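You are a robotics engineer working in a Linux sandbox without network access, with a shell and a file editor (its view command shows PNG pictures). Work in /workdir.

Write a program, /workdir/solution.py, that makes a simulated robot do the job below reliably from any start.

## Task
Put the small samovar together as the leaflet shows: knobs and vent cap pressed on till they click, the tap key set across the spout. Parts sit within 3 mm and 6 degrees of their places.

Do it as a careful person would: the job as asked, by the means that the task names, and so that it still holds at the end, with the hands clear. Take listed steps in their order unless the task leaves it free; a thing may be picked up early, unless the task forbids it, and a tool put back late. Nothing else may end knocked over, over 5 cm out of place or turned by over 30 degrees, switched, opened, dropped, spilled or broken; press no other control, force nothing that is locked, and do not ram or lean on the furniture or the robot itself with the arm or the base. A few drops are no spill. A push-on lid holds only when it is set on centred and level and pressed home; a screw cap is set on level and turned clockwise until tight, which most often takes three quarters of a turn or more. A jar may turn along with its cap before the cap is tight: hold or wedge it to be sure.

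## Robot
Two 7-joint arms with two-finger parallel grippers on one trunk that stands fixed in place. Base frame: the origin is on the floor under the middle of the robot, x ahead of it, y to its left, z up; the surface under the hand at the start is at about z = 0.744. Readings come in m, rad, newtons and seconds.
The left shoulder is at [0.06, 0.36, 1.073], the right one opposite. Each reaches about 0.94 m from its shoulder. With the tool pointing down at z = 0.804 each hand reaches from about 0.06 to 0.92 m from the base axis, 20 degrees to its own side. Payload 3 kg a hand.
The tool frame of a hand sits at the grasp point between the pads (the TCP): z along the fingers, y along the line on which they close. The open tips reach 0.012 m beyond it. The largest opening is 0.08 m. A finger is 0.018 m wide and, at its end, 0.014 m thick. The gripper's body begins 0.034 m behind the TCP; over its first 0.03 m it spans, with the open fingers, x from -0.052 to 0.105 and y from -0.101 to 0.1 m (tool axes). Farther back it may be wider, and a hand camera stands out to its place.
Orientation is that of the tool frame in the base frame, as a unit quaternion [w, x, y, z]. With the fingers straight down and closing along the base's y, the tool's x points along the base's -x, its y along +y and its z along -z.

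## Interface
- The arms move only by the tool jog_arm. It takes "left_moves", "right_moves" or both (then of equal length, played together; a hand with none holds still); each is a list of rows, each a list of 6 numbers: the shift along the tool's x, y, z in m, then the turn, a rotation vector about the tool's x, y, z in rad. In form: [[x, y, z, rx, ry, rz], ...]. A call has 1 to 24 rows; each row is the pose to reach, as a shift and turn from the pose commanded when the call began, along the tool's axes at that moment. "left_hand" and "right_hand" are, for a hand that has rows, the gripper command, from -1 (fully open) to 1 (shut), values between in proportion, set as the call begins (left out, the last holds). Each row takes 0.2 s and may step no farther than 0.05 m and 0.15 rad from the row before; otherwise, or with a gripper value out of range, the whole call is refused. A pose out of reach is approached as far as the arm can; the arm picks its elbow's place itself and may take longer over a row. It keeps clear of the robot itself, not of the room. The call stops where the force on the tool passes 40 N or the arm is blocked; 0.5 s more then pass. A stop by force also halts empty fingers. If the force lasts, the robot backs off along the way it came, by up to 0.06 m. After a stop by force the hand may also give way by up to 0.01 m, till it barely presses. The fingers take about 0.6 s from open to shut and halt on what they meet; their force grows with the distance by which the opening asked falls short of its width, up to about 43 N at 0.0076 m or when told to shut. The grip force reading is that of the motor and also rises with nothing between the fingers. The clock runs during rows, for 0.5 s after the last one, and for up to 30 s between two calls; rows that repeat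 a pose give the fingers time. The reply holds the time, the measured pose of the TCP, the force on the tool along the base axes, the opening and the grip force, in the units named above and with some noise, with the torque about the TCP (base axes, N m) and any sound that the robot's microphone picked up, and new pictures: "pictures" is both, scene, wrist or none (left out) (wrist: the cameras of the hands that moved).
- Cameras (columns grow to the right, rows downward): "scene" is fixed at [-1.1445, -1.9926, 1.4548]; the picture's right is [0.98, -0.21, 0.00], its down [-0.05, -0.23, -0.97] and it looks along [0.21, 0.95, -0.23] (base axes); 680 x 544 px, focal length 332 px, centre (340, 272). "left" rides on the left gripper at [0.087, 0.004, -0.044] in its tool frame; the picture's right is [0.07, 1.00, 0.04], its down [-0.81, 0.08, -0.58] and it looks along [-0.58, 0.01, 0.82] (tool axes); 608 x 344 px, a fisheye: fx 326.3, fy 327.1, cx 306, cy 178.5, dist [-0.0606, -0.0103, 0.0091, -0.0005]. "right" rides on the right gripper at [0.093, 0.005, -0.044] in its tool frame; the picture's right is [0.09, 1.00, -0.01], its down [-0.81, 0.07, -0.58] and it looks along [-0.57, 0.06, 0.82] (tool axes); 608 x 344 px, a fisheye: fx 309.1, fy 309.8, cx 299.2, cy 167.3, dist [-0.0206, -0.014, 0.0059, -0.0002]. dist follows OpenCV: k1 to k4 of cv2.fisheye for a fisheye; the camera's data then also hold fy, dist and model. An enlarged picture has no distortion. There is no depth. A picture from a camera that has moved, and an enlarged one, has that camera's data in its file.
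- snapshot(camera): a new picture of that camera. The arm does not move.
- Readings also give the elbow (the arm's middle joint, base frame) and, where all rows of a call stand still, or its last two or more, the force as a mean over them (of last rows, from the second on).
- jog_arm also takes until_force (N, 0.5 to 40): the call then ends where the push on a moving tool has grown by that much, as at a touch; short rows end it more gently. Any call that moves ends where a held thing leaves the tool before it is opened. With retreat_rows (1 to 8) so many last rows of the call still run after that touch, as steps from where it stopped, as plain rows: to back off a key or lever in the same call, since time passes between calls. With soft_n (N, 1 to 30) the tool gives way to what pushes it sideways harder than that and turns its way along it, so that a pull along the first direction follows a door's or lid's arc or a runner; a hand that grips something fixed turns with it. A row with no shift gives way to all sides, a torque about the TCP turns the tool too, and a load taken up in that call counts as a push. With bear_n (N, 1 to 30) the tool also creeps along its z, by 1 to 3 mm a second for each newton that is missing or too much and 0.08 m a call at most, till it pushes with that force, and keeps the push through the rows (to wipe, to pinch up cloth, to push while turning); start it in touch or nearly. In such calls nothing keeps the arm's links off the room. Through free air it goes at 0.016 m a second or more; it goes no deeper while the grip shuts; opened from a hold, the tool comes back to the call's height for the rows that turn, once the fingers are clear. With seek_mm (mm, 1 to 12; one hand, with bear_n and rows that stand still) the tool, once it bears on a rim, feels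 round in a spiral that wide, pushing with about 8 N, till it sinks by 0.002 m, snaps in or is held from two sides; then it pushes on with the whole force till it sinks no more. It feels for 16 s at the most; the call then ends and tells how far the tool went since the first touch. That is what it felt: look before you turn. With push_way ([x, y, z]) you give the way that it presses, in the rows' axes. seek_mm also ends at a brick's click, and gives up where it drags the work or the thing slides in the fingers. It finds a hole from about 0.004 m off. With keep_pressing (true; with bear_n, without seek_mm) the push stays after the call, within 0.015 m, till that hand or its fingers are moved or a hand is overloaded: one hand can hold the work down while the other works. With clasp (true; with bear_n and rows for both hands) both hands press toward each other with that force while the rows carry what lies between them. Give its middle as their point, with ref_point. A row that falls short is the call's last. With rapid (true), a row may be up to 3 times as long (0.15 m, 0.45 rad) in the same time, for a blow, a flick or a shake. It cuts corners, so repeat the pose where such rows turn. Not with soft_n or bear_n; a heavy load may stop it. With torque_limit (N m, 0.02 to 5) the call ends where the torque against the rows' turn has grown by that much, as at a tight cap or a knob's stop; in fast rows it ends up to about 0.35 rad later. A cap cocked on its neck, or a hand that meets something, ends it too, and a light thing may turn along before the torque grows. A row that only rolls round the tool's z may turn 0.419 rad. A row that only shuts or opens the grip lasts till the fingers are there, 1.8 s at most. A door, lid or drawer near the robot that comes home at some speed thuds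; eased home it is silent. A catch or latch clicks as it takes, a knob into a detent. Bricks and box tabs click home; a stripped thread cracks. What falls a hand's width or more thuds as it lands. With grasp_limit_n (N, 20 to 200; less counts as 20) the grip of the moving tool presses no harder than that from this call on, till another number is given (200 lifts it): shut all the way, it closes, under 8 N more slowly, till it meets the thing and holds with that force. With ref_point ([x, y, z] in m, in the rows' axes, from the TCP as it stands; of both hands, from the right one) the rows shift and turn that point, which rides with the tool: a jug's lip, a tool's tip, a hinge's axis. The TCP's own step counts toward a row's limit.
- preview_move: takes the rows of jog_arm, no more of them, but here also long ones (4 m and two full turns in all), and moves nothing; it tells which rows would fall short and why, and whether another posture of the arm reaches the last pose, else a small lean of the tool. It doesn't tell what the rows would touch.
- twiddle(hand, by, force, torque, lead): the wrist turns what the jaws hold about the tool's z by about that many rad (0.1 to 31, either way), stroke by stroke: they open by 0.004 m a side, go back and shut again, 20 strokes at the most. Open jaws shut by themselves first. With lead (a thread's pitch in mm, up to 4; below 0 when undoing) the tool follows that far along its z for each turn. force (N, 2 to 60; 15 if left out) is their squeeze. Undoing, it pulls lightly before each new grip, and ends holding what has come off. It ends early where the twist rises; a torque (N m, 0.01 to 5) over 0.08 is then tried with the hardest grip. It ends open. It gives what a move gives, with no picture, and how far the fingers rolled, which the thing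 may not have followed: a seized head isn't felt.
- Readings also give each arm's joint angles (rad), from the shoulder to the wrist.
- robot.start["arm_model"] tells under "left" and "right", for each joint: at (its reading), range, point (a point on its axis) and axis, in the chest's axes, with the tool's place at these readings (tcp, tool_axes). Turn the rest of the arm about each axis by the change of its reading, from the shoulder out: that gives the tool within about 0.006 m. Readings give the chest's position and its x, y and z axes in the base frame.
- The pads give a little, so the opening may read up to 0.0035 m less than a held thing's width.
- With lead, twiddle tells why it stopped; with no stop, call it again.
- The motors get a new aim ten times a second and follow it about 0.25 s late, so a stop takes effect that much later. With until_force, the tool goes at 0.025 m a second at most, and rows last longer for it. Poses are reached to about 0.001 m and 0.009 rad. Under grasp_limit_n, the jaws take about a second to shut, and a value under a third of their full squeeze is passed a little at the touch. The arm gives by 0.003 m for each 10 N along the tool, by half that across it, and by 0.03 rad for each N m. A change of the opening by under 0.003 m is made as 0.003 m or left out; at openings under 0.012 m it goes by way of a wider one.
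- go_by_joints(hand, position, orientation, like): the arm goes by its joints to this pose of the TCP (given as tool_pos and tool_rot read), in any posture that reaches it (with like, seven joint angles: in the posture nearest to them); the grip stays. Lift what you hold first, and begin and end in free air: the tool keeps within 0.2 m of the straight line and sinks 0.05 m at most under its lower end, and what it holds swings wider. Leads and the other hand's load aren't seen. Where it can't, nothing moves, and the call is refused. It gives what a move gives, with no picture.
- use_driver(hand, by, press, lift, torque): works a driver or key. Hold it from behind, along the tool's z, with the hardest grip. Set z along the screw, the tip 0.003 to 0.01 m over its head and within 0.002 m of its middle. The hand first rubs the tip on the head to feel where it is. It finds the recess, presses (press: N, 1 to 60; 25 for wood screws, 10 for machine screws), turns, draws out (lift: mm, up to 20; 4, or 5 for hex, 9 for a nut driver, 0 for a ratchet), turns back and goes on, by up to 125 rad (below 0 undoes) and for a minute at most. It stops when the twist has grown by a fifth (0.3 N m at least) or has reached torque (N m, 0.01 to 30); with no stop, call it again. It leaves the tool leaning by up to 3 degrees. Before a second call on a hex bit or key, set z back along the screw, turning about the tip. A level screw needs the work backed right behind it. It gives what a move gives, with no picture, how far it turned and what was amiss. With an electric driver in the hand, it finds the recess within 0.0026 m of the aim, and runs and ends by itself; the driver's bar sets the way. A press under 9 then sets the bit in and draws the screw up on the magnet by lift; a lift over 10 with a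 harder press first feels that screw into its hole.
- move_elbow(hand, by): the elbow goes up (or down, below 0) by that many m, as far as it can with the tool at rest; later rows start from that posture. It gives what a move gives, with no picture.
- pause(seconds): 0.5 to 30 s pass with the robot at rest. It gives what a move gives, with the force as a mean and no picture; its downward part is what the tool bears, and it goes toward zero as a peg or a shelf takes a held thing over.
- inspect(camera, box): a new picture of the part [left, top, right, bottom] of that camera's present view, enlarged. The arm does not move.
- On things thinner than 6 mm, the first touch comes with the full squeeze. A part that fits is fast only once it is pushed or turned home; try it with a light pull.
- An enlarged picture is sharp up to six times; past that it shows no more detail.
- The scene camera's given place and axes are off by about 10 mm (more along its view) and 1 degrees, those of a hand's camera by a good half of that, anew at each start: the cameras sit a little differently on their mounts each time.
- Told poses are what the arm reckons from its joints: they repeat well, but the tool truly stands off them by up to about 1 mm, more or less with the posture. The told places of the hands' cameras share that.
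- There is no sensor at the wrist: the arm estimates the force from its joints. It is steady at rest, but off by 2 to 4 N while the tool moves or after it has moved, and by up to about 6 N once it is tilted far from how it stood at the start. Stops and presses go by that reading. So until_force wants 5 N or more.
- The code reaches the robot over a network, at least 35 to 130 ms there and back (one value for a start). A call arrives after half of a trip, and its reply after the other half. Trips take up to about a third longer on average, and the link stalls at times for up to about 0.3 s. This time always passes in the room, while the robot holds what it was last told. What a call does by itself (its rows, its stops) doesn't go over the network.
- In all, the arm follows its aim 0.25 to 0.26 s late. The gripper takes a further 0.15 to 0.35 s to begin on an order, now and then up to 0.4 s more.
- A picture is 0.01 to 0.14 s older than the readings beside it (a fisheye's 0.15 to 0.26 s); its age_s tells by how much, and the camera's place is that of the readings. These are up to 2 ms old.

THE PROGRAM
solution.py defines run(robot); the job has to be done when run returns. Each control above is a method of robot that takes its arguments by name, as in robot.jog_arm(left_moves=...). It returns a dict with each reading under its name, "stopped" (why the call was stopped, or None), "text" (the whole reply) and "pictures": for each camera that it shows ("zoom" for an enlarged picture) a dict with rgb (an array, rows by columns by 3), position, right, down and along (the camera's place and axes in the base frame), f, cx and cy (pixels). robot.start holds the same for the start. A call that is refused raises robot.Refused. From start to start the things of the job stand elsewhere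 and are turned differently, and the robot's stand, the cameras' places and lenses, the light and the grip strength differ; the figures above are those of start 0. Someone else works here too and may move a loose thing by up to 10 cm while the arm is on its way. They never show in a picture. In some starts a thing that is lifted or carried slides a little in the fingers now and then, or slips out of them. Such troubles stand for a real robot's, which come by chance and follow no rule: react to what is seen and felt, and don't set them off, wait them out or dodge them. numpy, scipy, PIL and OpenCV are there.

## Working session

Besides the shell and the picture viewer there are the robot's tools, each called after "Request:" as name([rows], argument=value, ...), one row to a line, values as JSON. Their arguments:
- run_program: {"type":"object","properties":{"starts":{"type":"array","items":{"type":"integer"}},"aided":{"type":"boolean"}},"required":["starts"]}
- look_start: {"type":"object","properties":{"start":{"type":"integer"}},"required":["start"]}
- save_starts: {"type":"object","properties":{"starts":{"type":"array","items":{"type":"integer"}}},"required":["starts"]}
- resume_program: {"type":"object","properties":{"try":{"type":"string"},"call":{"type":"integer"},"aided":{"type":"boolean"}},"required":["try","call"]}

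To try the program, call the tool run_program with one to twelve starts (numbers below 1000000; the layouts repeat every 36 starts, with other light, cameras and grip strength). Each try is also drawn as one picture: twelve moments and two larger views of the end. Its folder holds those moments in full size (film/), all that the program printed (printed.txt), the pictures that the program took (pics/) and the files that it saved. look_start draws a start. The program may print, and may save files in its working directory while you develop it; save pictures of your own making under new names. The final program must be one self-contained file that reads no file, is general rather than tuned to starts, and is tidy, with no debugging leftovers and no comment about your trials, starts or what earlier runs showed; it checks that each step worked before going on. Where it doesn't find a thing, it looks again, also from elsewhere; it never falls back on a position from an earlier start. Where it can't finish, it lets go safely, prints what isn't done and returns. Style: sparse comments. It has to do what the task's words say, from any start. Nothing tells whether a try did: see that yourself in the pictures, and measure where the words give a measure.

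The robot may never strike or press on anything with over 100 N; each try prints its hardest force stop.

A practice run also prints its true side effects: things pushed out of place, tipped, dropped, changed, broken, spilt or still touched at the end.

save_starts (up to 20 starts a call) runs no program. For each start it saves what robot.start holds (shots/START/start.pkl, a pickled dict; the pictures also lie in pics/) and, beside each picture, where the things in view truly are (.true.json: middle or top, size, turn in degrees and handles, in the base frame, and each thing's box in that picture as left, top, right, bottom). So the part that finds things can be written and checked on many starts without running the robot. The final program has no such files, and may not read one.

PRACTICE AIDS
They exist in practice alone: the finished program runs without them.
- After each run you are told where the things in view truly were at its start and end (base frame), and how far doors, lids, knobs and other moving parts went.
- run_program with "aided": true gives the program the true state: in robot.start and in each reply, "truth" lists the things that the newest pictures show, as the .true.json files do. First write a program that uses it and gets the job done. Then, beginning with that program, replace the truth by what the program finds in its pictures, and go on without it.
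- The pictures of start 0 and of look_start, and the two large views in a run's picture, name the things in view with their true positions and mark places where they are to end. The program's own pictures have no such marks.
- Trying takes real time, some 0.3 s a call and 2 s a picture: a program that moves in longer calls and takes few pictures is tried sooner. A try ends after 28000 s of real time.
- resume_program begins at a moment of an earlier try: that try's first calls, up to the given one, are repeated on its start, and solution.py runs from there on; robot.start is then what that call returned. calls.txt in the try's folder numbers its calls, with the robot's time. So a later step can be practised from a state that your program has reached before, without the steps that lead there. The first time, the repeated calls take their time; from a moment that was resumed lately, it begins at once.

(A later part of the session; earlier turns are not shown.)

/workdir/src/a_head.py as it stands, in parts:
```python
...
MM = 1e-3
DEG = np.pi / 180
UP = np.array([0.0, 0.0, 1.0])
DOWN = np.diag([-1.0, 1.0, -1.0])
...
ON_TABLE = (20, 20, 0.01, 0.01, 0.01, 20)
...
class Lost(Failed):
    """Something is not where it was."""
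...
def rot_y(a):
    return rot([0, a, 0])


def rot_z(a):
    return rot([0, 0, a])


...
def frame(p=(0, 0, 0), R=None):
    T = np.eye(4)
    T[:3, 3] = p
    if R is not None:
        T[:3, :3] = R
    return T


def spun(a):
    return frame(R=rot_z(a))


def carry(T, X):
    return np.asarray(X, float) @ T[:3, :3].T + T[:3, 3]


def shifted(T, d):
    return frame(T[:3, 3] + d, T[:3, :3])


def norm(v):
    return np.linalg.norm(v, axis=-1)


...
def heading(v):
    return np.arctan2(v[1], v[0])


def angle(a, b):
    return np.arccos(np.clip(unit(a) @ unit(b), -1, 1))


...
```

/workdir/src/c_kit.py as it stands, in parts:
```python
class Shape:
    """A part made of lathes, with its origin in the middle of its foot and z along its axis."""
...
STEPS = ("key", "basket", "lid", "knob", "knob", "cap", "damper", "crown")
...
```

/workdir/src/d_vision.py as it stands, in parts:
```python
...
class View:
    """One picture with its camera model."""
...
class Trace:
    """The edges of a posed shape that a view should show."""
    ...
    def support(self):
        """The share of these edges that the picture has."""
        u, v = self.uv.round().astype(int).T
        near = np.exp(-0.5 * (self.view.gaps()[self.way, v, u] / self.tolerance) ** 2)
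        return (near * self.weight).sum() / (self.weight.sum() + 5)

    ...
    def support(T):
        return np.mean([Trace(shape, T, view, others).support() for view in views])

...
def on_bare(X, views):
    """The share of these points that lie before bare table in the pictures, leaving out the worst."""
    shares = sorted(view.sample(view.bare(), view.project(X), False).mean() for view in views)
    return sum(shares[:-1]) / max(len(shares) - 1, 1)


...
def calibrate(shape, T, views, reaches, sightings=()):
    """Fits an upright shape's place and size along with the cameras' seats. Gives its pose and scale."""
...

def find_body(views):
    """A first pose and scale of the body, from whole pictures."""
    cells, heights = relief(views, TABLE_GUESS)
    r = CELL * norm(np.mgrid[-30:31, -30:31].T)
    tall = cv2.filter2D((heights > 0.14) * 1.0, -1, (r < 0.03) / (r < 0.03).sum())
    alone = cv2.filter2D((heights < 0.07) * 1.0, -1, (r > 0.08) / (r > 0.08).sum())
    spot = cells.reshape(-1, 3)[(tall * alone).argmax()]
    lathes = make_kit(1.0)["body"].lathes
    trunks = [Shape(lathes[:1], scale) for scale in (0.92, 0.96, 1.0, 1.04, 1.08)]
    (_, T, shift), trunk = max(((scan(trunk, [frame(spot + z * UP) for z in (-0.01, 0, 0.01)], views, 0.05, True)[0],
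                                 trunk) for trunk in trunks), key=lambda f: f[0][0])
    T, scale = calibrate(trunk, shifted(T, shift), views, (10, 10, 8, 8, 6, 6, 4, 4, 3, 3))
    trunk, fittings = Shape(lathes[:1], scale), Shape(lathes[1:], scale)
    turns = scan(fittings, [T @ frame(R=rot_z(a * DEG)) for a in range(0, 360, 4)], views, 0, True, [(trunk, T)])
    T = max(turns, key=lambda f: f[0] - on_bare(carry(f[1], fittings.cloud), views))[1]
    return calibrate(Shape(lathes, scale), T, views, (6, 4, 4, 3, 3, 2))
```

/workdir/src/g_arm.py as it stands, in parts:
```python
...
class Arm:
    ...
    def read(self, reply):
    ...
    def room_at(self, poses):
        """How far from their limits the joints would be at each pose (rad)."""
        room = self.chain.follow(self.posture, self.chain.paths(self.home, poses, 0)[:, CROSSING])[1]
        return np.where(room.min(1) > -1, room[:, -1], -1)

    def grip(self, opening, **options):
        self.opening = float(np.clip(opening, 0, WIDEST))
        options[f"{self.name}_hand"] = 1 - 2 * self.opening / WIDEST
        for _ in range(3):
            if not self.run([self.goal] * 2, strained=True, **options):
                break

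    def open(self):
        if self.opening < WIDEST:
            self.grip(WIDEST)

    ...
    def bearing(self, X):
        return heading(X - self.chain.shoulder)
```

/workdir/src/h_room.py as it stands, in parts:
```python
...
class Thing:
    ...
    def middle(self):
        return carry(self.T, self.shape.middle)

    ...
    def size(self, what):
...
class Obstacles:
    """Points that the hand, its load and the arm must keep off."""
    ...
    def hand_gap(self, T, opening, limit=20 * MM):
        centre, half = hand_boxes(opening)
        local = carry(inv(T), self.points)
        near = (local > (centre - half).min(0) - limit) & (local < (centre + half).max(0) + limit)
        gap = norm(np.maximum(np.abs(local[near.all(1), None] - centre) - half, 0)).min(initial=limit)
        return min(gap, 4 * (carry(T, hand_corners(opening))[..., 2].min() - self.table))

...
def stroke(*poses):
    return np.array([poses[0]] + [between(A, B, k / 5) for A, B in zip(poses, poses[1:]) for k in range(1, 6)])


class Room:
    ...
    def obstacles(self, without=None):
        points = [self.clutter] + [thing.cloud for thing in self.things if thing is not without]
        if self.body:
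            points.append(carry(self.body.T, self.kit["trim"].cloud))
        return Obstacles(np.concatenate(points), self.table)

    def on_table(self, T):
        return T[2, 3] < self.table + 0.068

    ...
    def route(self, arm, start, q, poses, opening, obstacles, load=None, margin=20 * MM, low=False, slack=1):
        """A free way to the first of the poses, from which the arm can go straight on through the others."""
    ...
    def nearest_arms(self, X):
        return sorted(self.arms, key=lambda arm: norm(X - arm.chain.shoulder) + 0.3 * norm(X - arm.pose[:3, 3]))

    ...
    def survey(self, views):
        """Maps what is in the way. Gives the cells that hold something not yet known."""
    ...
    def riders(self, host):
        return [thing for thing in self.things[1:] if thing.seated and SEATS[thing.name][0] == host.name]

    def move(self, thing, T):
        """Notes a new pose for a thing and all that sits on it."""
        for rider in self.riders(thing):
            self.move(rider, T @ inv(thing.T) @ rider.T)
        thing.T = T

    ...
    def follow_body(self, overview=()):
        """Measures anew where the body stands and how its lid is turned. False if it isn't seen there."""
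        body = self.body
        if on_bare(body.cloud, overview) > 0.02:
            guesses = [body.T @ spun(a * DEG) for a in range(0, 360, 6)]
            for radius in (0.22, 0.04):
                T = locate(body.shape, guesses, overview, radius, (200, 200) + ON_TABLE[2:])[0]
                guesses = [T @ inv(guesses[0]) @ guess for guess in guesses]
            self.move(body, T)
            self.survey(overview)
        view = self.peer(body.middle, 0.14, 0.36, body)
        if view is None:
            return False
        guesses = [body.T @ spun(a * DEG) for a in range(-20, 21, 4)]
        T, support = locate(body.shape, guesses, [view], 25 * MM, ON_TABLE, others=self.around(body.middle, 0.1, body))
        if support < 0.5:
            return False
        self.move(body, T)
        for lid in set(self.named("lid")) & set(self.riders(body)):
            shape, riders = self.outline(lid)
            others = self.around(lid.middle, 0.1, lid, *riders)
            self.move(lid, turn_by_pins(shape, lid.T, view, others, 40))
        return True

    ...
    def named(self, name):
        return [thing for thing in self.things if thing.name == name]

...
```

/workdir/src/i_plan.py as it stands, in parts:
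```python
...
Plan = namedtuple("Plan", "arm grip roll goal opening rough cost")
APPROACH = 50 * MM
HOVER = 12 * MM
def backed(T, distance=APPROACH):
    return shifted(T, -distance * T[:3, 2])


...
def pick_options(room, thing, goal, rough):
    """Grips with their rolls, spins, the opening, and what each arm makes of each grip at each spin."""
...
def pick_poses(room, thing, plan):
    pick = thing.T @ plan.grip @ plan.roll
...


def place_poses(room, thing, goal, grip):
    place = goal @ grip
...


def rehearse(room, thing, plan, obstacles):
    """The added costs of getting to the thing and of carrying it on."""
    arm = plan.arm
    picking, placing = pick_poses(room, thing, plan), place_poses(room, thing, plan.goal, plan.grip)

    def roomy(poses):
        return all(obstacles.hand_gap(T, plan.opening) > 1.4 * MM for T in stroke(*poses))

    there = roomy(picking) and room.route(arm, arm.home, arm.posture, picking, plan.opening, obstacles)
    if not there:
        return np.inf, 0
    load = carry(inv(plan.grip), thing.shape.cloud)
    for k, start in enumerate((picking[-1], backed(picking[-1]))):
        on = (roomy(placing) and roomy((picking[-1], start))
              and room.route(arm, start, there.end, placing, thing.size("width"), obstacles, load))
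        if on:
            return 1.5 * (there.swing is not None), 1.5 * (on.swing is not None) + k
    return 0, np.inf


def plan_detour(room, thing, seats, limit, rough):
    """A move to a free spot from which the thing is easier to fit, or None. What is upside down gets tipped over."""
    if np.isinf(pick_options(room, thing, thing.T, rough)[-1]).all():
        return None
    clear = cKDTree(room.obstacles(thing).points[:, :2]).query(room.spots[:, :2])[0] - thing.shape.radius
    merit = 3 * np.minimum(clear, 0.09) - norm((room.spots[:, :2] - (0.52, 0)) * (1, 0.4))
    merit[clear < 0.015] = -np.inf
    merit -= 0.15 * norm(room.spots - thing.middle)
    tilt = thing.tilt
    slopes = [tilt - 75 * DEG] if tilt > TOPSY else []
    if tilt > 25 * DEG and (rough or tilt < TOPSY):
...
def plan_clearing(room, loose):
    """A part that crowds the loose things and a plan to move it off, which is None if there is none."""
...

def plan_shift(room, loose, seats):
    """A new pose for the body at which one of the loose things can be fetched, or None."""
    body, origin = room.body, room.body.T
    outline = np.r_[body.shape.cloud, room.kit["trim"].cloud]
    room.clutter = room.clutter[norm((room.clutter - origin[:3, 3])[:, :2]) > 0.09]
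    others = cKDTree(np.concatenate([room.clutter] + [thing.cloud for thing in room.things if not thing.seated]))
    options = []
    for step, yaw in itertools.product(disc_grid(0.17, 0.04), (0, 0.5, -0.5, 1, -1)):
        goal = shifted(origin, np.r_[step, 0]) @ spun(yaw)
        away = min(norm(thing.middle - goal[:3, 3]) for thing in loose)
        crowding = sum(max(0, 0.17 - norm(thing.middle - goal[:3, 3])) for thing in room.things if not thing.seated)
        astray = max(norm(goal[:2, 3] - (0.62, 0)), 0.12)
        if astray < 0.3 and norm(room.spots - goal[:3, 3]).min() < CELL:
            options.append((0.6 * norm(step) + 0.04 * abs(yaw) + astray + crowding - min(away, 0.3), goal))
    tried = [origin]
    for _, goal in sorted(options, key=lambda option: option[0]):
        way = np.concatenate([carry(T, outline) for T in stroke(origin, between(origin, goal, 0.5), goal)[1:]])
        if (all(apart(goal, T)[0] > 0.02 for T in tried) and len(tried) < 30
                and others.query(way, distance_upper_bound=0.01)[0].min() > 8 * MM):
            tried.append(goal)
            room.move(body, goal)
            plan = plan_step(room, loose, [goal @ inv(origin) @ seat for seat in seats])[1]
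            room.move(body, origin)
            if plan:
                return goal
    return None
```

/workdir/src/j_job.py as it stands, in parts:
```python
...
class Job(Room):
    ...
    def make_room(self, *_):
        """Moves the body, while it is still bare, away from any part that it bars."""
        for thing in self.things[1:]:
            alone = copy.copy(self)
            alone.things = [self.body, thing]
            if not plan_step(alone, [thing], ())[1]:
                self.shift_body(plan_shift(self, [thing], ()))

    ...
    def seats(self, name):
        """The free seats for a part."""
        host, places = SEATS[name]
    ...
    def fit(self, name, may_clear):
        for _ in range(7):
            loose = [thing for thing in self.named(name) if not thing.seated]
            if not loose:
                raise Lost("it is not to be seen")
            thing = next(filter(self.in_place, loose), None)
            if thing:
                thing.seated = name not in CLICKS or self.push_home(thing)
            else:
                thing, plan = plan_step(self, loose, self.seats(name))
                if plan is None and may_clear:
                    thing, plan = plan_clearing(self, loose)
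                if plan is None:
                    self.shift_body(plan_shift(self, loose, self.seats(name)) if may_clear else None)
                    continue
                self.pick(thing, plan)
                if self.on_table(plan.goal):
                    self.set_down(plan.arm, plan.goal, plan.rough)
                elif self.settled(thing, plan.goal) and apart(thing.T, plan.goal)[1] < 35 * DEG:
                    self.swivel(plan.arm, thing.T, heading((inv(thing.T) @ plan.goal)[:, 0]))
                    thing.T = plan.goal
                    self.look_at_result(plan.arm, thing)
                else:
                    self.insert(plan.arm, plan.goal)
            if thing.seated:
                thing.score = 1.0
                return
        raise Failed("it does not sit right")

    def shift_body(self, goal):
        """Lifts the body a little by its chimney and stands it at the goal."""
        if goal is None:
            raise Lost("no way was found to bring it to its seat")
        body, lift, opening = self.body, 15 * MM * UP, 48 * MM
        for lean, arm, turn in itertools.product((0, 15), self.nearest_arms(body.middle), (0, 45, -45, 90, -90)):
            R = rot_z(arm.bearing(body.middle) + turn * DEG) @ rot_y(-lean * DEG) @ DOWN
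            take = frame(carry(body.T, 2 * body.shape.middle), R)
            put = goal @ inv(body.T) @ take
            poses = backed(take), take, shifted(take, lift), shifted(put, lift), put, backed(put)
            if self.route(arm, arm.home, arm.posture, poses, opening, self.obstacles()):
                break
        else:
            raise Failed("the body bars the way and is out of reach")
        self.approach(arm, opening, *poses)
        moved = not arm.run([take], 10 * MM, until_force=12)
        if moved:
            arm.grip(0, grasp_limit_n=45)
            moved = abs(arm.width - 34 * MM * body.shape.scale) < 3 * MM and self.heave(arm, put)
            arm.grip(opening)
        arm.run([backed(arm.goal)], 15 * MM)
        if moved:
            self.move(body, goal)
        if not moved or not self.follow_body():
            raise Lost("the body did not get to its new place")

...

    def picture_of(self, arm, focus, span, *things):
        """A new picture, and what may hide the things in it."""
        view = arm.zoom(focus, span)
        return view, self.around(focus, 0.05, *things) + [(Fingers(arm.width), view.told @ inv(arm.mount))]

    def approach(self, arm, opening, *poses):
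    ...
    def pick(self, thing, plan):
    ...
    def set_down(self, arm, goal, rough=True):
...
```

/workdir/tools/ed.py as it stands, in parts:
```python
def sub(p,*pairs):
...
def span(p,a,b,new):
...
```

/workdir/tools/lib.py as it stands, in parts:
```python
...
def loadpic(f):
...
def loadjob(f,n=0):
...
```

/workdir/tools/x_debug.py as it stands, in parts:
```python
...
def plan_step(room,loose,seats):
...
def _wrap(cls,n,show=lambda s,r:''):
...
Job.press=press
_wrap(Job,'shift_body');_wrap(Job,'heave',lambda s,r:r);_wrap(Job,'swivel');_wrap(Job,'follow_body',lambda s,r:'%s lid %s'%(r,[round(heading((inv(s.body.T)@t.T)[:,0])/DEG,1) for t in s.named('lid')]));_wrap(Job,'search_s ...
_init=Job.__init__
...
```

View /workdir/view/a.png

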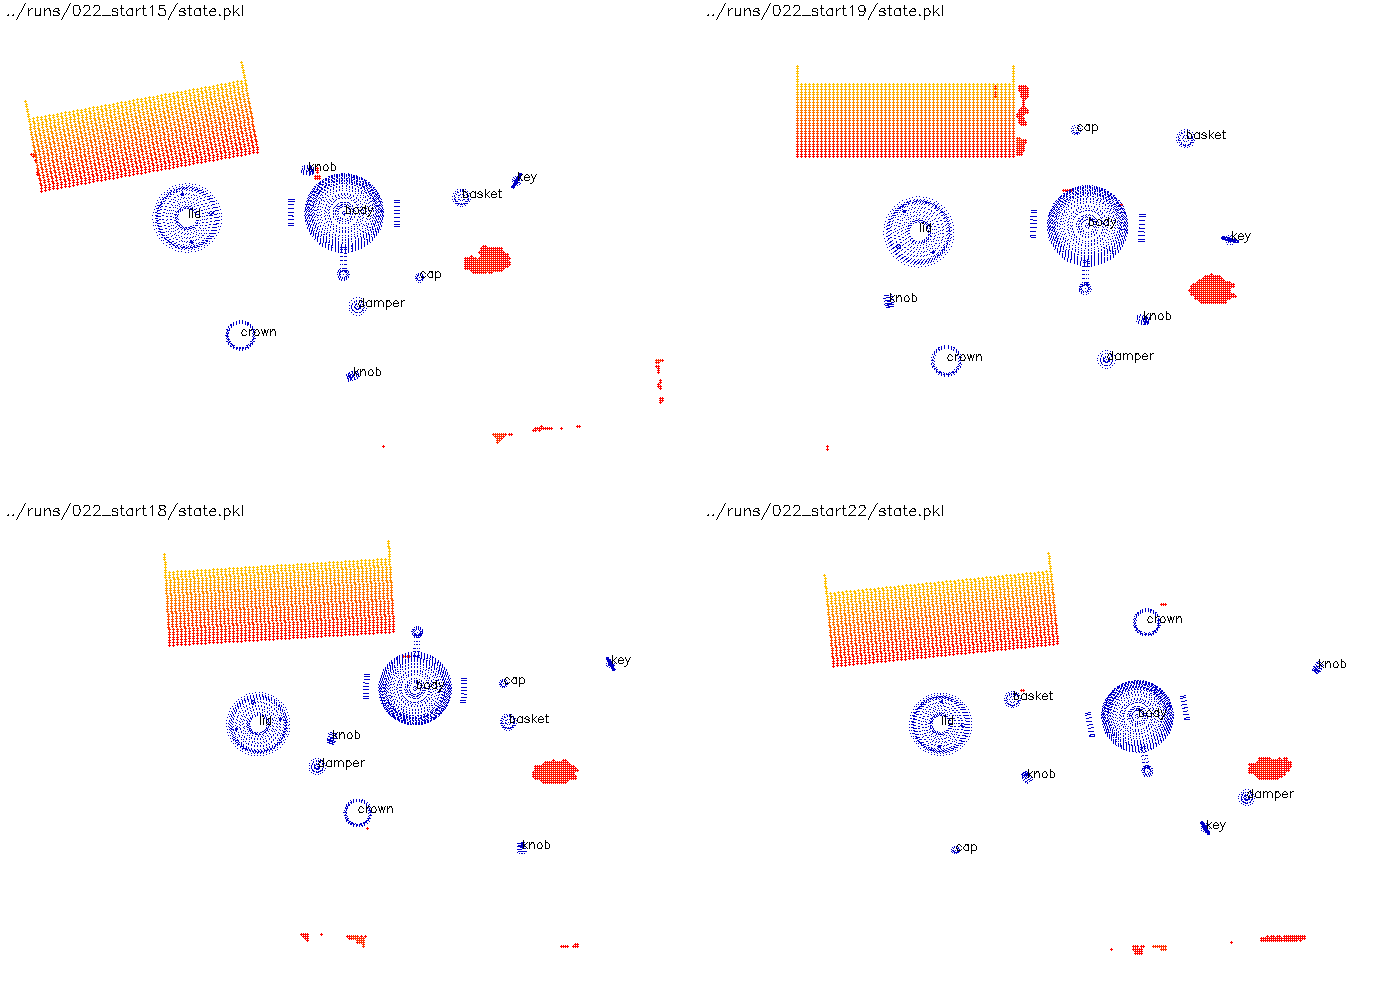

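```bash
cd /workdir/tools; cat > t29.py <<'E'
from lib import *
j=loadjob('/workdir/runs/022_start19/state.pkl')
t=j.named('cap')[0]
o=j.body.T.copy()
for d in ([-0.3,0.5],[-0.1,0.12],[-0.16,0.0],[0,0.12],[-0.1,-0.12]):
    j.move(j.body,shifted(o,np.r_[d,0]))
    for rough in (False,True):
        holds,rolls,first,opening,cost=pick_options(j,t,t.T,rough)
        ok=np.argwhere(np.isfinite(cost))
        print(d,rough,len(holds),len(ok),[(a,round(angle((t.T@first[i]@holds[h]@rolls[h])[:3,2],-UP)/DEG),round(cost[a,h,i],1)) for a,h,i in ok[:8].tolist()])
    t0=time.time();print(plan_step(j,[t],())[1] is not None,time.time()-t0)
arm=j.arms[1]
for lean in range(10,61,5):
    R=rot_z(arm.bearing(t.middle))@rot_y(-lean*DEG)@DOWN
    T=frame(t.middle+8*MM*UP,R)
    print(lean,arm.room_at(T[None]),j.obstacles(t).hand_gap(T,t.opening))
print(arm.chain.low,arm.chain.high)
E
OMP_NUM_THREADS=1 python t29.py
cd /workdir; cat > solution.py <<'E'
import numpy as np
from scipy.spatial.transform import Rotation
def run(robot):
    r=robot.start
    w,x,y,z=r['right_tool_rot'];R=Rotation.from_quat([x,y,z,w]).as_matrix()
    def show(tag,r): print(tag,r['right_tool_pos'],r['right_force'],r['right_torque'],r['right_grip_width'],r['right_gripper_force'],r['stopped'] and r['stopped'][:60])
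    def mv(d,n=3,rep=True,**k):
        d=R.T@np.array(d)/1000
        rows=[[*d,0,0,0]]*n if rep else [[*(d*(k+1)/n),0,0,0] for k in range(n)]
        return robot.jog_arm(right_moves=rows,**k)
    show('s',r)
    show('full',mv([0,0,0],right_hand=1,grasp_limit_n=200))
    for k in range(10): show('up',mv([0,0,1.2]))
E
```

```text
[-0.3, 0.5] False 7 0 []
[-0.3, 0.5] True 35 1 [(1, 50, np.float64(5.4))]
True 3.4744672775268555
[-0.1, 0.12] False 7 0 []
[-0.1, 0.12] True 35 1 [(1, 50, np.float64(5.4))]
False 15.33585524559021
[-0.16, 0.0] False 7 0 []
[-0.16, 0.0] True 35 1 [(1, 50, np.float64(5.4))]
False 15.746867656707764
[0, 0.12] False 7 0 []
[0, 0.12] True 35 0 []
False 0.8501617908477783
[-0.1, -0.12] False 7 0 []
[-0.1, -0.12] True 35 1 [(1, 50, np.float64(5.4))]
False 16.039782285690308
10 [-1.] 0.0046074820893818
15 [-1.] 0.007096879264991323
20 [-1.] 0.006645207365904238
25 [-1.] 0.005896505500916138
30 [-1.] -0.014617289459244454
35 [-1.] -0.05545425733974829
40 [-0.0275] -0.09538293999061143
45 [0.0287] -0.13409945602726348
50 [-1.] -0.17130914938499364
55 [-1.] -0.20672883182952262
60 [-1.] -0.24008893819045873
[-2.8623 -1.7279 -2.8623  0.1047 -2.8623 -0.576  -3.6477] [2.8623 1.7279 2.8623 3.0369 2.8623 3.1241 2.0769]
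```

Request:
resume_program(try="022_start15", call=93, aided=true)

```text
start 15: the program ran to its end; ended at 227 s after 11 calls; force stops 0; side effects: sv body is still touched; picture: runs/023_start15/film.png
truly, at the start (base frame, m): trefoil tap key middle [0.789, -0.334, 0.767], turned 149.0 degrees; charcoal basket middle [0.755, -0.223, 0.771], turned -108.0 degrees; samovar lid ring middle [0.715, 0.327, 0.753], turned 11.0 degrees; chimney damper middle [0.537, -0.016, 0.751], turned 153.0 degrees; pierced crown middle [0.48, 0.219, 0.771], turned 102.0 degrees; black lid knob middle [0.811, 0.085, 0.748], turned -99.0 degrees; black lid knob middle [0.399, -0.006, 0.748], turned 110.0 degrees; copper vent cap middle [0.595, -0.14, 0.746], turned -127.0 degrees; samovar body middle [0.687, 0.012, 0.852], turned -91.0 degrees
truly, at the end (base frame, m): trefoil tap key middle [0.789, -0.334, 0.767], turned 149.0 degrees; charcoal basket middle [0.755, -0.223, 0.771], turned -108.0 degrees; samovar lid ring middle [0.715, 0.327, 0.753], turned 11.0 degrees; chimney damper middle [0.537, -0.016, 0.751], turned 153.0 degrees; pierced crown middle [0.48, 0.219, 0.771], turned 102.0 degrees; black lid knob middle [0.811, 0.085, 0.748], turned -99.0 degrees; black lid knob middle [0.399, -0.006, 0.748], turned 110.0 degrees; copper vent cap middle [0.595, -0.14, 0.746], turned -127.0 degrees; samovar body middle [0.687, 0.012, 0.852], turned -91.0 degrees
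s [0.7242, 0.012, 0.9647] [-2.5, 0.1, 0.9] [0.02, -0.2, -0.02] 0.0357 26.3 None
full [0.7242, 0.012, 0.9647] [-2.4, 0.0, 0.9] [0.1, -0.19, 0.0] 0.0357 26.0 None
up [0.7242, 0.012, 0.9647] [-2.4, 0.2, -1.9] [0.08, -0.22, -0.03] 0.0357 26.4 None
up [0.7242, 0.012, 0.9647] [-2.9, 0.0, -4.3] [0.01, -0.14, 0.0] 0.0357 26.2 None
up [0.7242, 0.012, 0.9647] [-3.0, 0.1, -10.1] [0.06, -0.18, 0.01] 0.0357 26.4 None
up [0.7243, 0.0121, 0.9648] [-3.2, 0.5, -13.4] [0.01, -0.26, 0.01] 0.0357 26.2 None
up [0.7246, 0.012, 0.9652] [-2.5, -0.1, -15.7] [-0.04, -0.2, -0.02] 0.0357 26.1 None
up [0.7244, 0.0119, 0.9661] [-1.7, -0.1, -16.0] [-0.06, -0.2, 0.01] 0.0357 25.9 None
up [0.7248, 0.0118, 0.9676] [-1.9, -0.3, -17.2] [-0.09, -0.27, -0.01] 0.0357 26.1 None
up [0.7248, 0.0115, 0.9684] [-1.5, -0.2, -17.4] [-0.06, -0.27, 0.02] 0.0357 25.9 None
up [0.7246, 0.0118, 0.9701] [-1.9, 0.2, -18.0] [0.07, -0.19, 0.02] 0.0357 26.0 None
up [0.7241, 0.0116, 0.9712] [-1.0, 0.3, -18.3] [-0.01, -0.21, -0.01] 0.0357 26.4 None
```

```bash
cd /workdir; python - <<'E'
s=open('solution.py').read()
s=s[:s.index("    show('full'")]+'''    for k in range(6): r=mv([0,0,1.2])
    show('up',r)
    for k in range(8): show('side',mv([-10,-10,0],4,False))
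'''
open('solution.py','w').write(s)
E
```

```text
(no output)
```

Request:
resume_program(try="022_start15", call=93, aided=true)

```text
start 15: the program ran to its end; ended at 233 s after 14 calls; force stops 0; side effects: sv body is still touched; picture: runs/024_start15/film.png
truly, at the start (base frame, m): trefoil tap key middle [0.789, -0.334, 0.767], turned 149.0 degrees; charcoal basket middle [0.755, -0.223, 0.771], turned -108.0 degrees; samovar lid ring middle [0.715, 0.327, 0.753], turned 11.0 degrees; chimney damper middle [0.537, -0.016, 0.751], turned 153.0 degrees; pierced crown middle [0.48, 0.219, 0.771], turned 102.0 degrees; black lid knob middle [0.811, 0.085, 0.748], turned -99.0 degrees; black lid knob middle [0.399, -0.006, 0.748], turned 110.0 degrees; copper vent cap middle [0.595, -0.14, 0.746], turned -127.0 degrees; samovar body middle [0.687, 0.012, 0.852], turned -91.0 degrees
truly, at the end (base frame, m): trefoil tap key middle [0.789, -0.334, 0.767], turned 149.0 degrees; charcoal basket middle [0.755, -0.223, 0.771], turned -108.0 degrees; samovar lid ring middle [0.715, 0.327, 0.753], turned 11.0 degrees; chimney damper middle [0.537, -0.016, 0.751], turned 153.0 degrees; pierced crown middle [0.48, 0.219, 0.771], turned 102.0 degrees; black lid knob middle [0.811, 0.085, 0.748], turned -99.0 degrees; black lid knob middle [0.399, -0.006, 0.748], turned 110.0 degrees; copper vent cap middle [0.595, -0.14, 0.746], turned -127.0 degrees; samovar body middle [0.645, -0.03, 0.862], turned -87.0 degrees
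s [0.7242, 0.012, 0.9647] [-2.5, 0.1, 0.9] [0.02, -0.2, -0.02] 0.0357 26.3 None
up [0.7242, 0.0117, 0.9661] [-2.0, 0.4, -15.7] [0.18, -0.08, -0.04] 0.0357 25.8 None
side [0.7147, 0.0031, 0.9701] [1.8, 5.3, -10.0] [-0.05, 0.07, -0.12] 0.0357 26.3 None
side [0.7052, -0.0063, 0.9735] [1.2, 6.7, -6.8] [-0.11, 0.06, -0.09] 0.0357 26.1 None
side [0.6956, -0.0151, 0.976] [1.6, 8.4, -2.3] [0.07, 0.11, -0.13] 0.0357 26.2 None
side [0.686, -0.0253, 0.9778] [3.0, 7.5, -0.2] [0.16, 0.21, 0.02] 0.036 26.2 None
side [0.6753, -0.0345, 0.9789] [2.2, 6.1, 3.2] [0.35, 0.11, 0.03] 0.0361 26.0 None
side [0.6655, -0.0447, 0.9788] [3.6, 6.1, 3.5] [0.38, 0.44, 0.08] 0.0363 25.8 None
side [0.6555, -0.0557, 0.9781] [3.4, 5.0, 1.8] [0.39, 0.27, -0.03] 0.0367 25.8 None
side [0.6457, -0.0666, 0.9767] [3.0, 5.5, -0.1] [0.23, 0.53, -0.15] 0.0368 25.9 None
```

```bash
cd /workdir; cat > solution.py <<'E'
import numpy as np
from scipy.spatial.transform import Rotation as Ro
def run(robot):
    r=robot.start
    w,x,y,z=r['right_tool_rot'];S=dict(R=Ro.from_quat([x,y,z,w]).as_matrix(),p=np.array(r['right_tool_pos']))
    def show(tag,r): print(tag,r['right_tool_pos'],r['right_force'],r['right_grip_width'],r['stopped'] and r['stopped'][:60])
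    def to(p,R=None,n=8,**k):
        R=S['R'] if R is None else R
        d=np.r_[S['R'].T@(p-S['p']),Ro.from_matrix(S['R'].T@R).as_rotvec()];S.update(R=R,p=np.array(p))
        return robot.jog_arm(right_moves=[(d*(i+1)/n).tolist() for i in range(n)],**k)
    to(S['p'],n=3,right_hand=-0.2);to(S['p']+[0,0,0.04])
    R=Ro.from_rotvec([0,-0.42,0]).as_matrix()@np.diag([-1.,1,-1])
    to(np.array([0.53,0.014,1.0]),R)
    show('at',to(np.array([0.6,0.014,0.828]),n=20,until_force=10,pictures='wrist'))
    show('grip',to(S['p'],n=3,right_hand=1))
    for k in range(6): show('pull',to(S['p']+[-0.004,0,0],n=3))
    for k in range(5): show('side',to(S['p']+[-0.005,-0.02,0],n=5,pictures='both' if k==4 else 'none'))
E
```

```text
(no output)
```

Request:
resume_program(try="022_start15", call=93, aided=true)

```text
start 15: the program ran to its end; ended at 245 s after 16 calls; force stops 0; side effects: sv body is still touched; picture: runs/025_start15/film.png
truly, at the start (base frame, m): trefoil tap key middle [0.789, -0.334, 0.767], turned 149.0 degrees; charcoal basket middle [0.755, -0.223, 0.771], turned -108.0 degrees; samovar lid ring middle [0.715, 0.327, 0.753], turned 11.0 degrees; chimney damper middle [0.537, -0.016, 0.751], turned 153.0 degrees; pierced crown middle [0.48, 0.219, 0.771], turned 102.0 degrees; black lid knob middle [0.811, 0.085, 0.748], turned -99.0 degrees; black lid knob middle [0.399, -0.006, 0.748], turned 110.0 degrees; copper vent cap middle [0.595, -0.14, 0.746], turned -127.0 degrees; samovar body middle [0.687, 0.012, 0.852], turned -91.0 degrees
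truly, at the end (base frame, m): trefoil tap key middle [0.789, -0.334, 0.767], turned 149.0 degrees; charcoal basket middle [0.755, -0.223, 0.771], turned -108.0 degrees; samovar lid ring middle [0.715, 0.327, 0.753], turned 11.0 degrees; chimney damper middle [0.537, -0.016, 0.751], turned 153.0 degrees; pierced crown middle [0.48, 0.219, 0.771], turned 102.0 degrees; black lid knob middle [0.811, 0.085, 0.748], turned -99.0 degrees; black lid knob middle [0.399, -0.006, 0.748], turned 110.0 degrees; copper vent cap middle [0.595, -0.14, 0.746], turned -127.0 degrees; samovar body middle [0.631, -0.045, 0.852], turned -64.0 degrees
at [0.5999, 0.013, 0.8286] [-1.8, 1.6, 0.3] 0.0478 None
grip [0.5997, 0.0132, 0.8283] [-1.9, 1.5, 0.7] 0.0231 None
pull [0.5977, 0.0125, 0.8285] [4.6, 1.9, -0.4] 0.0231 None
pull [0.5938, 0.0121, 0.828] [5.6, 0.5, -1.2] 0.0231 None
pull [0.5893, 0.0121, 0.8281] [6.3, 0.7, -1.2] 0.0231 None
pull [0.5853, 0.0124, 0.8281] [5.6, 0.2, 0.3] 0.0231 None
pull [0.5811, 0.0124, 0.8281] [5.3, 0.4, -0.9] 0.0231 None
pull [0.5764, 0.012, 0.828] [3.8, 0.7, -0.4] 0.0231 None
side [0.5694, -0.0051, 0.8279] [-0.4, 5.4, -1.7] 0.023 None
side [0.5656, -0.0257, 0.8277] [1.3, 6.6, -0.4] 0.0225 None
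side [0.5604, -0.0443, 0.8277] [1.1, 8.2, -0.1] 0.022 None
side [0.5545, -0.0634, 0.8274] [0.7, 10.1, -0.9] 0.0225 None
side [0.5498, -0.0836, 0.8274] [-0.7, 10.5, -1.3] 0.0237 None
```

```bash
cd /workdir/tools; cat > t30.py <<'E'
from lib import *
for run in sorted(glob.glob('/workdir/runs/019_start*')+glob.glob('/workdir/runs/022_start*')+glob.glob('/workdir/runs/017_start[2456]')):
    if not os.path.exists(run+'/state.pkl'):continue
    j=loadjob(run+'/state.pkl');cams={a.name:a.camera for a in j.arms}
    ov=[View(loadpic(f),cams[f[:-4].split('_')[-1]]) for f in sorted(glob.glob(run+'/pics/0??_*t.png')) if '/000_' not in f][:6]
    b=j.body;zs=[]
    for f in sorted(glob.glob(run+'/pics/0??_zoom.png'))[:10]:
        p=loadpic(f);zs.append(max((View(p,c) for c in cams.values()),key=lambda v:Trace(b.shape,b.T,v).support()))
    tap=Shape(b.shape.lathes[1::3],b.shape.scale)
    def ev(T,views):
        tr=[Trace(tap,T,v,[(b.shape,T)],600) for v in views]
        L=sum(t.length for t in tr);return '%.2f/%.2f'%(sum(t.support()*t.length for t in tr)/L,L)
    F=b.T@spun(np.pi)
    print(run[-12:],'ov',ev(b.T,ov),ev(F,ov),'close',ev(b.T,zs),ev(F,zs),'bare %.2f %.2f'%tuple(on_bare(carry(T,tap.cloud),ov) for T in(b.T,F)),flush=True)
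E
python t30.py
```

```text
s/017_start2 ov 0.61/1.19 0.04/0.74 close 0.72/2.06 0.02/1.07 bare 0.00 0.33
s/017_start4 ov 0.69/1.25 0.16/0.67 close 0.73/2.25 0.02/0.78 bare 0.00 0.14
s/017_start5 ov 0.65/1.43 0.02/0.78 close 0.71/2.31 0.01/0.77 bare 0.00 0.32
s/017_start6 ov 0.64/1.26 0.07/0.50 close 0.72/2.43 0.05/0.60 bare 0.00 0.15
/019_start10 ov 0.66/1.17 0.07/0.65 close 0.74/1.98 0.05/0.90 bare 0.00 0.27
/019_start12 ov 0.64/1.03 0.10/0.80 close 0.74/2.06 0.10/0.94 bare 0.00 0.29
/019_start13 ov 0.57/1.36 0.04/0.82 close 0.73/2.20 0.00/0.75 bare 0.00 0.18
/019_start14 ov 0.64/1.39 0.07/0.86 close 0.63/2.52 0.05/0.92 bare 0.00 0.18
/019_start16 ov 0.61/1.20 0.08/0.34 close 0.72/2.25 0.12/0.61 bare 0.00 0.02
/019_start17 ov 0.66/1.45 0.01/0.49 close 0.73/2.31 0.00/0.64 bare 0.00 0.16
s/019_start3 ov 0.60/1.20 0.10/0.96 close 0.73/2.28 0.06/1.00 bare 0.00 0.18
s/019_start9 ov 0.63/1.43 0.08/0.59 close 0.72/2.27 0.00/0.55 bare 0.00 0.21
/022_start12 ov 0.65/1.03 0.09/0.80 close 0.75/2.07 0.10/0.94 bare 0.00 0.29
/022_start15 ov 0.69/1.48 0.06/0.53 close 0.69/2.52 0.02/0.73 bare 0.00 0.16
/022_start18 ov 0.12/0.38 0.62/1.25 close 0.02/0.53 0.74/2.35 bare 0.00 0.00
/022_start19 ov 0.65/1.62 0.13/0.79 close 0.72/2.58 0.10/0.80 bare 0.00 0.25
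/022_start20 ov 0.63/1.41 0.10/0.74 close 0.71/2.25 0.06/0.70 bare 0.00 0.01
/022_start21 ov 0.62/1.31 0.08/0.61 close 0.73/2.19 0.00/0.64 bare 0.01 0.24
/022_start22 ov 0.61/1.27 0.10/0.89 close 0.71/2.26 0.08/0.75 bare 0.00 0.34
s/022_start7 ov 0.62/1.29 0.05/0.52 close 0.70/2.44 0.04/0.68 bare 0.00 0.16
```

```bash
cd /workdir/tools && cp -r ../src /tmp/src_before_tow && python - <<'E'
from ed import *
sub('src/d_vision.py','''def find_body(views):''','''def tap_support(body, T, views):
    """How well the pictures bear out the tap, which alone tells the body's front from its back."""
    traces = [Trace(Shape(body.lathes[1::3], body.scale), T, view, [(body, T)], 600) for view in views]
    return sum(trace.support() * trace.length for trace in traces) / sum(trace.length + MM for trace in traces)


def tap_first(body, T, views):
    return max((T, T @ spun(np.pi)), key=lambda T: tap_support(body, T, views))


def find_body(views):''','''    return calibrate(Shape(lathes, scale), T, views, (6, 4, 4, 3, 3, 2))
''','''    T, scale = calibrate(Shape(lathes, scale), T, views, (6, 4, 4, 3, 3, 2))
    return tap_first(Shape(lathes, scale), T, views), scale
''','[T @ frame(R=rot_z(a * DEG)) for a','[T @ spun(a * DEG) for a')
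sub('src/h_room.py','''        if on_bare(body.cloud, overview) > 0.02:
''','''        if overview and (on_bare(body.cloud, overview) > 0.02 or tap_support(body.shape, body.T, overview) < 0.3):
''','''            self.move(body, T)
            self.survey(overview)
''','''            self.move(body, tap_first(body.shape, T, overview))
            self.survey(overview)
''','guesses, [view], 25 * MM, ON_TABLE','guesses, [view], 35 * MM, ON_TABLE')
span('src/i_plan.py','def rehearse(','def plan_detour(','''def roomy(obstacles, poses, opening):
    return all(obstacles.hand_gap(T, opening) > 1.4 * MM for T in stroke(*poses))


def way_to(room, arm, poses, opening, obstacles):
    return roomy(obstacles, poses, opening) and room.route(arm, arm.home, arm.posture, poses, opening, obstacles)


def rehearse(room, thing, plan, obstacles):
    """The added costs of getting to the thing and of carrying it on."""
    picking, placing = pick_poses(room, thing, plan), place_poses(room, thing, plan.goal, plan.grip)
    there = way_to(room, plan.arm, picking, plan.opening, obstacles)
    if not there:
        return np.inf, 0
    load = carry(inv(plan.grip), thing.shape.cloud)
    for k, start in enumerate((picking[-1], backed(picking[-1]))):
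        on = (roomy(obstacles, placing, plan.opening) and roomy(obstacles, (picking[-1], start), plan.opening)
              and room.route(plan.arm, start, there.end, placing, thing.size("width"), obstacles, load))
        if on:
            return 1.5 * (there.swing is not None), 1.5 * (on.swing is not None) + k
    return 0, np.inf


def can_pick(room, thing, rough):
    holds, rolls, first, opening, cost = pick_options(room, thing, thing.T, rough)
    plans = [Plan(room.arms[a], first[i] @ holds[h], rolls[h], None, opening, rough, cost[a, h, i])
             for a, h, i in np.argwhere(np.isfinite(cost))]
    obstacles = room.obstacles(thing)
    return any(way_to(room, plan.arm, pick_poses(room, thing, plan), opening, obstacles)
               for plan in sorted(plans, key=lambda plan: plan.cost)[::len(plans) // 50 + 1])


''')
sub('src/i_plan.py','''    if np.isinf(pick_options(room, thing, thing.T, rough)[-1]).all():''','''    if not can_pick(room, thing, rough):''',
'''APPROACH = 50''','''Tow = namedtuple("Tow", "arm poses width path blockers")
APPROACH = 50''')
span('src/i_plan.py','def plan_shift(',None,'''def tow_paths(room, loose):
    """Ways to swing the body round by its tap and pull it straight on, each with the parts that it would meet."""
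    origin, pivot = room.body.T, frame([-17 * MM, 0, 0])
    outline = cKDTree(np.r_[room.body.shape.cloud, room.kit["trim"].cloud])
    fixed = room.clutter[norm((room.clutter - origin[:3, 3])[:, :2]) > 0.1][::3]

    def meets(path, points):
        gaps = [outline.query(carry(inv(T), points), distance_upper_bound=0.02)[0].min(initial=1) for T in path]
        return min(gaps) < min(gaps[0] - MM, 14 * MM)

    for turn in np.arange(-90, 91, 10):
        path = [origin @ pivot @ spun(a * DEG) @ inv(pivot) for a in np.linspace(0, turn, abs(turn) // 10 + 1)]
        while len(path) < 26 and path[-1][0, 0] < -0.15 and path[-1][0, 3] > 0.48 and abs(path[-1][1, 3]) < 0.3:
            blockers = [thing for thing in room.things if not thing.seated and meets(path, thing.cloud)]
            if meets(path, fixed) or set(blockers) >= set(loose):
                break
            if len(path) > 1:
                yield path, blockers
            path = path + [path[-1] @ frame([d, 0, 0]) for d in (0.02, 0.04)]


def barring(room, T, thing):
    """How near the body at T comes to a thing and to the arm that reaches for it."""
    reach = {arm: (arm.chain.shoulder - thing.middle)[:2] for arm in room.arms}
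    longest = max(0.8, min(map(norm, reach.values())))
    return max(0, 0.24 - max(norm(np.linspace(0, way, 40) + (thing.middle - T[:3, 3])[:2]).min()
                             for way in reach.values() if norm(way) <= longest))


def plan_tow(room, loose, seats):
    """A way to pull the body to where one of the loose things can be fetched, or None."""
    def demerit(path, blockers):
        others = [thing for thing in room.things if not thing.seated and thing not in blockers]
        return (min(barring(room, path[-1], thing) for thing in loose) + 0.004 * len(path) + 0.06 * len(blockers)
                + sum(max(0, barring(room, path[-1], thing) - 0.09) for thing in others))

    key = next((thing for thing in room.riders(room.body) if thing.name == "key"), None)
    height, width = np.array([112, 32.8] if key else [87, 22]) * MM * room.body.shape.scale
    hitches = [frame([118 * MM * room.body.shape.scale, 0, height], rot_y(lean * DEG) @ DOWN @ rot_z(flip))
               for lean, flip in ((25, np.pi), (40, np.pi), (55, 0))]
    chances = 10
    for path, blockers in sorted(tow_paths(room, loose), key=lambda way: demerit(*way))[:40]:
        cleared = copy.copy(room)
        cleared.things = [copy.copy(thing) if thing.seated else thing for thing in room.things if thing not in blockers]
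        cleared.body = cleared.things[0]
        obstacles = cleared.obstacles(key and cleared.named("key")[0])
        others = Obstacles(np.concatenate([room.clutter] + [thing.cloud for thing in cleared.things
                                                            if not thing.seated]), room.table)
        for hitch, arm in itertools.product(hitches, room.nearest_arms(path[-1][:3, 3])):
            poses = [backed(path[0] @ hitch)] + [T @ hitch for T in path] + [backed(path[-1] @ hitch)]
            if (roomy(obstacles, poses[:2], width + 14 * MM) and min(others.hand_gap(T, width) for T in poses) > 6 * MM
                    and room.route(arm, arm.home, arm.posture, poses, width + 14 * MM, obstacles)):
                break
        else:
            continue
        cleared.move(cleared.body, path[-1])
        if (plan_step(cleared, [thing for thing in loose if thing not in blockers],
                      [path[-1] @ inv(path[0]) @ seat for seat in seats])[1]
                and all(can_pick(room, thing, True) for thing in blockers)):
            return Tow(arm, poses, width, path, blockers)
        chances -= 1
        if not chances:
            break
    return None


''')
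span('src/j_job.py','    def shift_body(','    def picture_of(','''    def tow_body(self, tow):
        """Slides the body over the table by its tap, once the way is clear."""
        if tow is None:
            raise Lost("no way was found to fetch it")
        arm, spots, opening = tow.arm, self.spots, tow.width + 14 * MM
        for thing in tow.blockers:
            self.spots = spots[cKDTree(np.array(tow.path + tow.poses)[:, :2, 3]).query(spots[:, :2])[0] > 0.17]
            plan = plan_step(self, [thing], ())[1]
            self.spots = spots
            if plan is None:
                raise Lost("no room could be made for the body")
            self.pick(thing, plan)
            self.set_down(plan.arm, plan.goal, plan.rough)
        self.approach(arm, opening, *tow.poses)
        moved = not arm.run(tow.poses[1:2], 10 * MM, until_force=12)
        if moved:
            arm.grip(0, grasp_limit_n=45)
            moved = abs(arm.width - tow.width) < 3.5 * MM and not arm.run(tow.poses[2:-1], 10 * MM, True, until_force=22)
            arm.grip(opening)
        arm.run([backed(arm.goal)], 15 * MM, until_force=12)
        if moved:
            self.move(self.body, tow.path[-1])
            self.clutter = self.clutter[norm((self.clutter - tow.path[0][:3, 3])[:, :2]) > 0.1]
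        if not moved or not self.follow_body():
            raise Lost("the body did not get to its new place")

''')
sub('src/j_job.py','self.shift_body(plan_shift(self, [thing], ()))','self.tow_body(plan_tow(self, [thing], ()))','self.shift_body(plan_shift(self, loose,','self.tow_body(plan_tow(self, loose,')
sub('tools/x_debug.py',"_wrap(Job,'shift_body');_wrap(Job,'heave',lambda s,r:r)","_wrap(Job,'tow_body')")
E
cat > t10.py <<'E'
from lib import *
def tow(j,loose,seats,out):
    t0=time.time();w=plan_tow(j,loose,seats)
    if not w: out.append('NOTOW %s %.0fs'%(loose[0].name,time.time()-t0));return False
    spots=j.spots
    for t in w.blockers:
        j.spots=spots[cKDTree(np.array(w.path+w.poses)[:,:2,3]).query(spots[:,:2])[0]>0.17]
        p=plan_step(j,[t],())[1];j.spots=spots
        if not p: out.append('NOCLEAR');return False
        t.T=p.goal
    out.append('TOW(%s) %s lean %.0f %s %.0f blk %s %.0fs'%(loose[0].name,w.arm.name[0],angle(w.poses[0][:3,2],-UP)/DEG,(w.path[-1]-j.body.T)[:2,3].round(2),heading((inv(j.body.T)@w.path[-1])[:,0])/DEG,[t.name for t in w.blockers],time.time()-t0))
    j.clutter=j.clutter[norm((j.clutter-j.body.T[:3,3])[:,:2])>0.1];j.move(j.body,w.path[-1]);return True
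for f in sys.argv[1:]:
    j=loadjob(f'/workdir/runs/{f}/state.pkl' if '_' in f else f'/workdir/tools/states/{f}/state.pkl');out=[];t0=time.time()
    if '_' not in f:j.survey(survey(int(f),cams={a.name:a.camera for a in j.arms}))
    for t in j.things[1:]:
        alone=copy.copy(j);alone.things=[j.body,t]
        if not plan_step(alone,[t],())[1]:tow(j,[t],(),out)
    for name in STEPS:
        for k in range(7):
            loose=[t for t in j.named(name) if not t.seated]
            if not loose:out.append(name+' MISSING');break
            t,p=plan_step(j,loose,j.seats(name))
            if not p:
                t2,p=plan_clearing(j,loose)
                if p:t=t2;out.append('CLEAR '+t.name)
            if not p and tow(j,loose,j.seats(name),out):continue
            if not p:out.append(name+' NOPLAN %s'%t.middle[:2]);t.T=j.seats(name)[0];t.seated=True;break
            det=j.on_table(p.goal)
            out.append('%s%s %s%.0f'%(name[:2],'-ROUGH' if p.rough else '-det' if det else '',p.arm.name[0],p.cost))
            t.T=p.goal
            if not det:t.seated=True;break
        else:out.append('LOOP');t.T=j.seats(name)[0];t.seated=True
    print(f,'%.0fs'%(time.time()-t0),'; '.join(out),flush=True)
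E
(OMP_NUM_THREADS=1 python t10.py 022_start15 022_start19 017_start6 > /tmp/a.txt 2>&1 & OMP_NUM_THREADS=1 python t10.py 019_start3 022_start22 019_start16 > /tmp/b.txt 2>&1; wait; cat /tmp/a.txt /tmp/b.txt)
```

```text
Still running in the background as job /tmp/bash_jobs.1000/e367be8dd898 (pid 29922).
```

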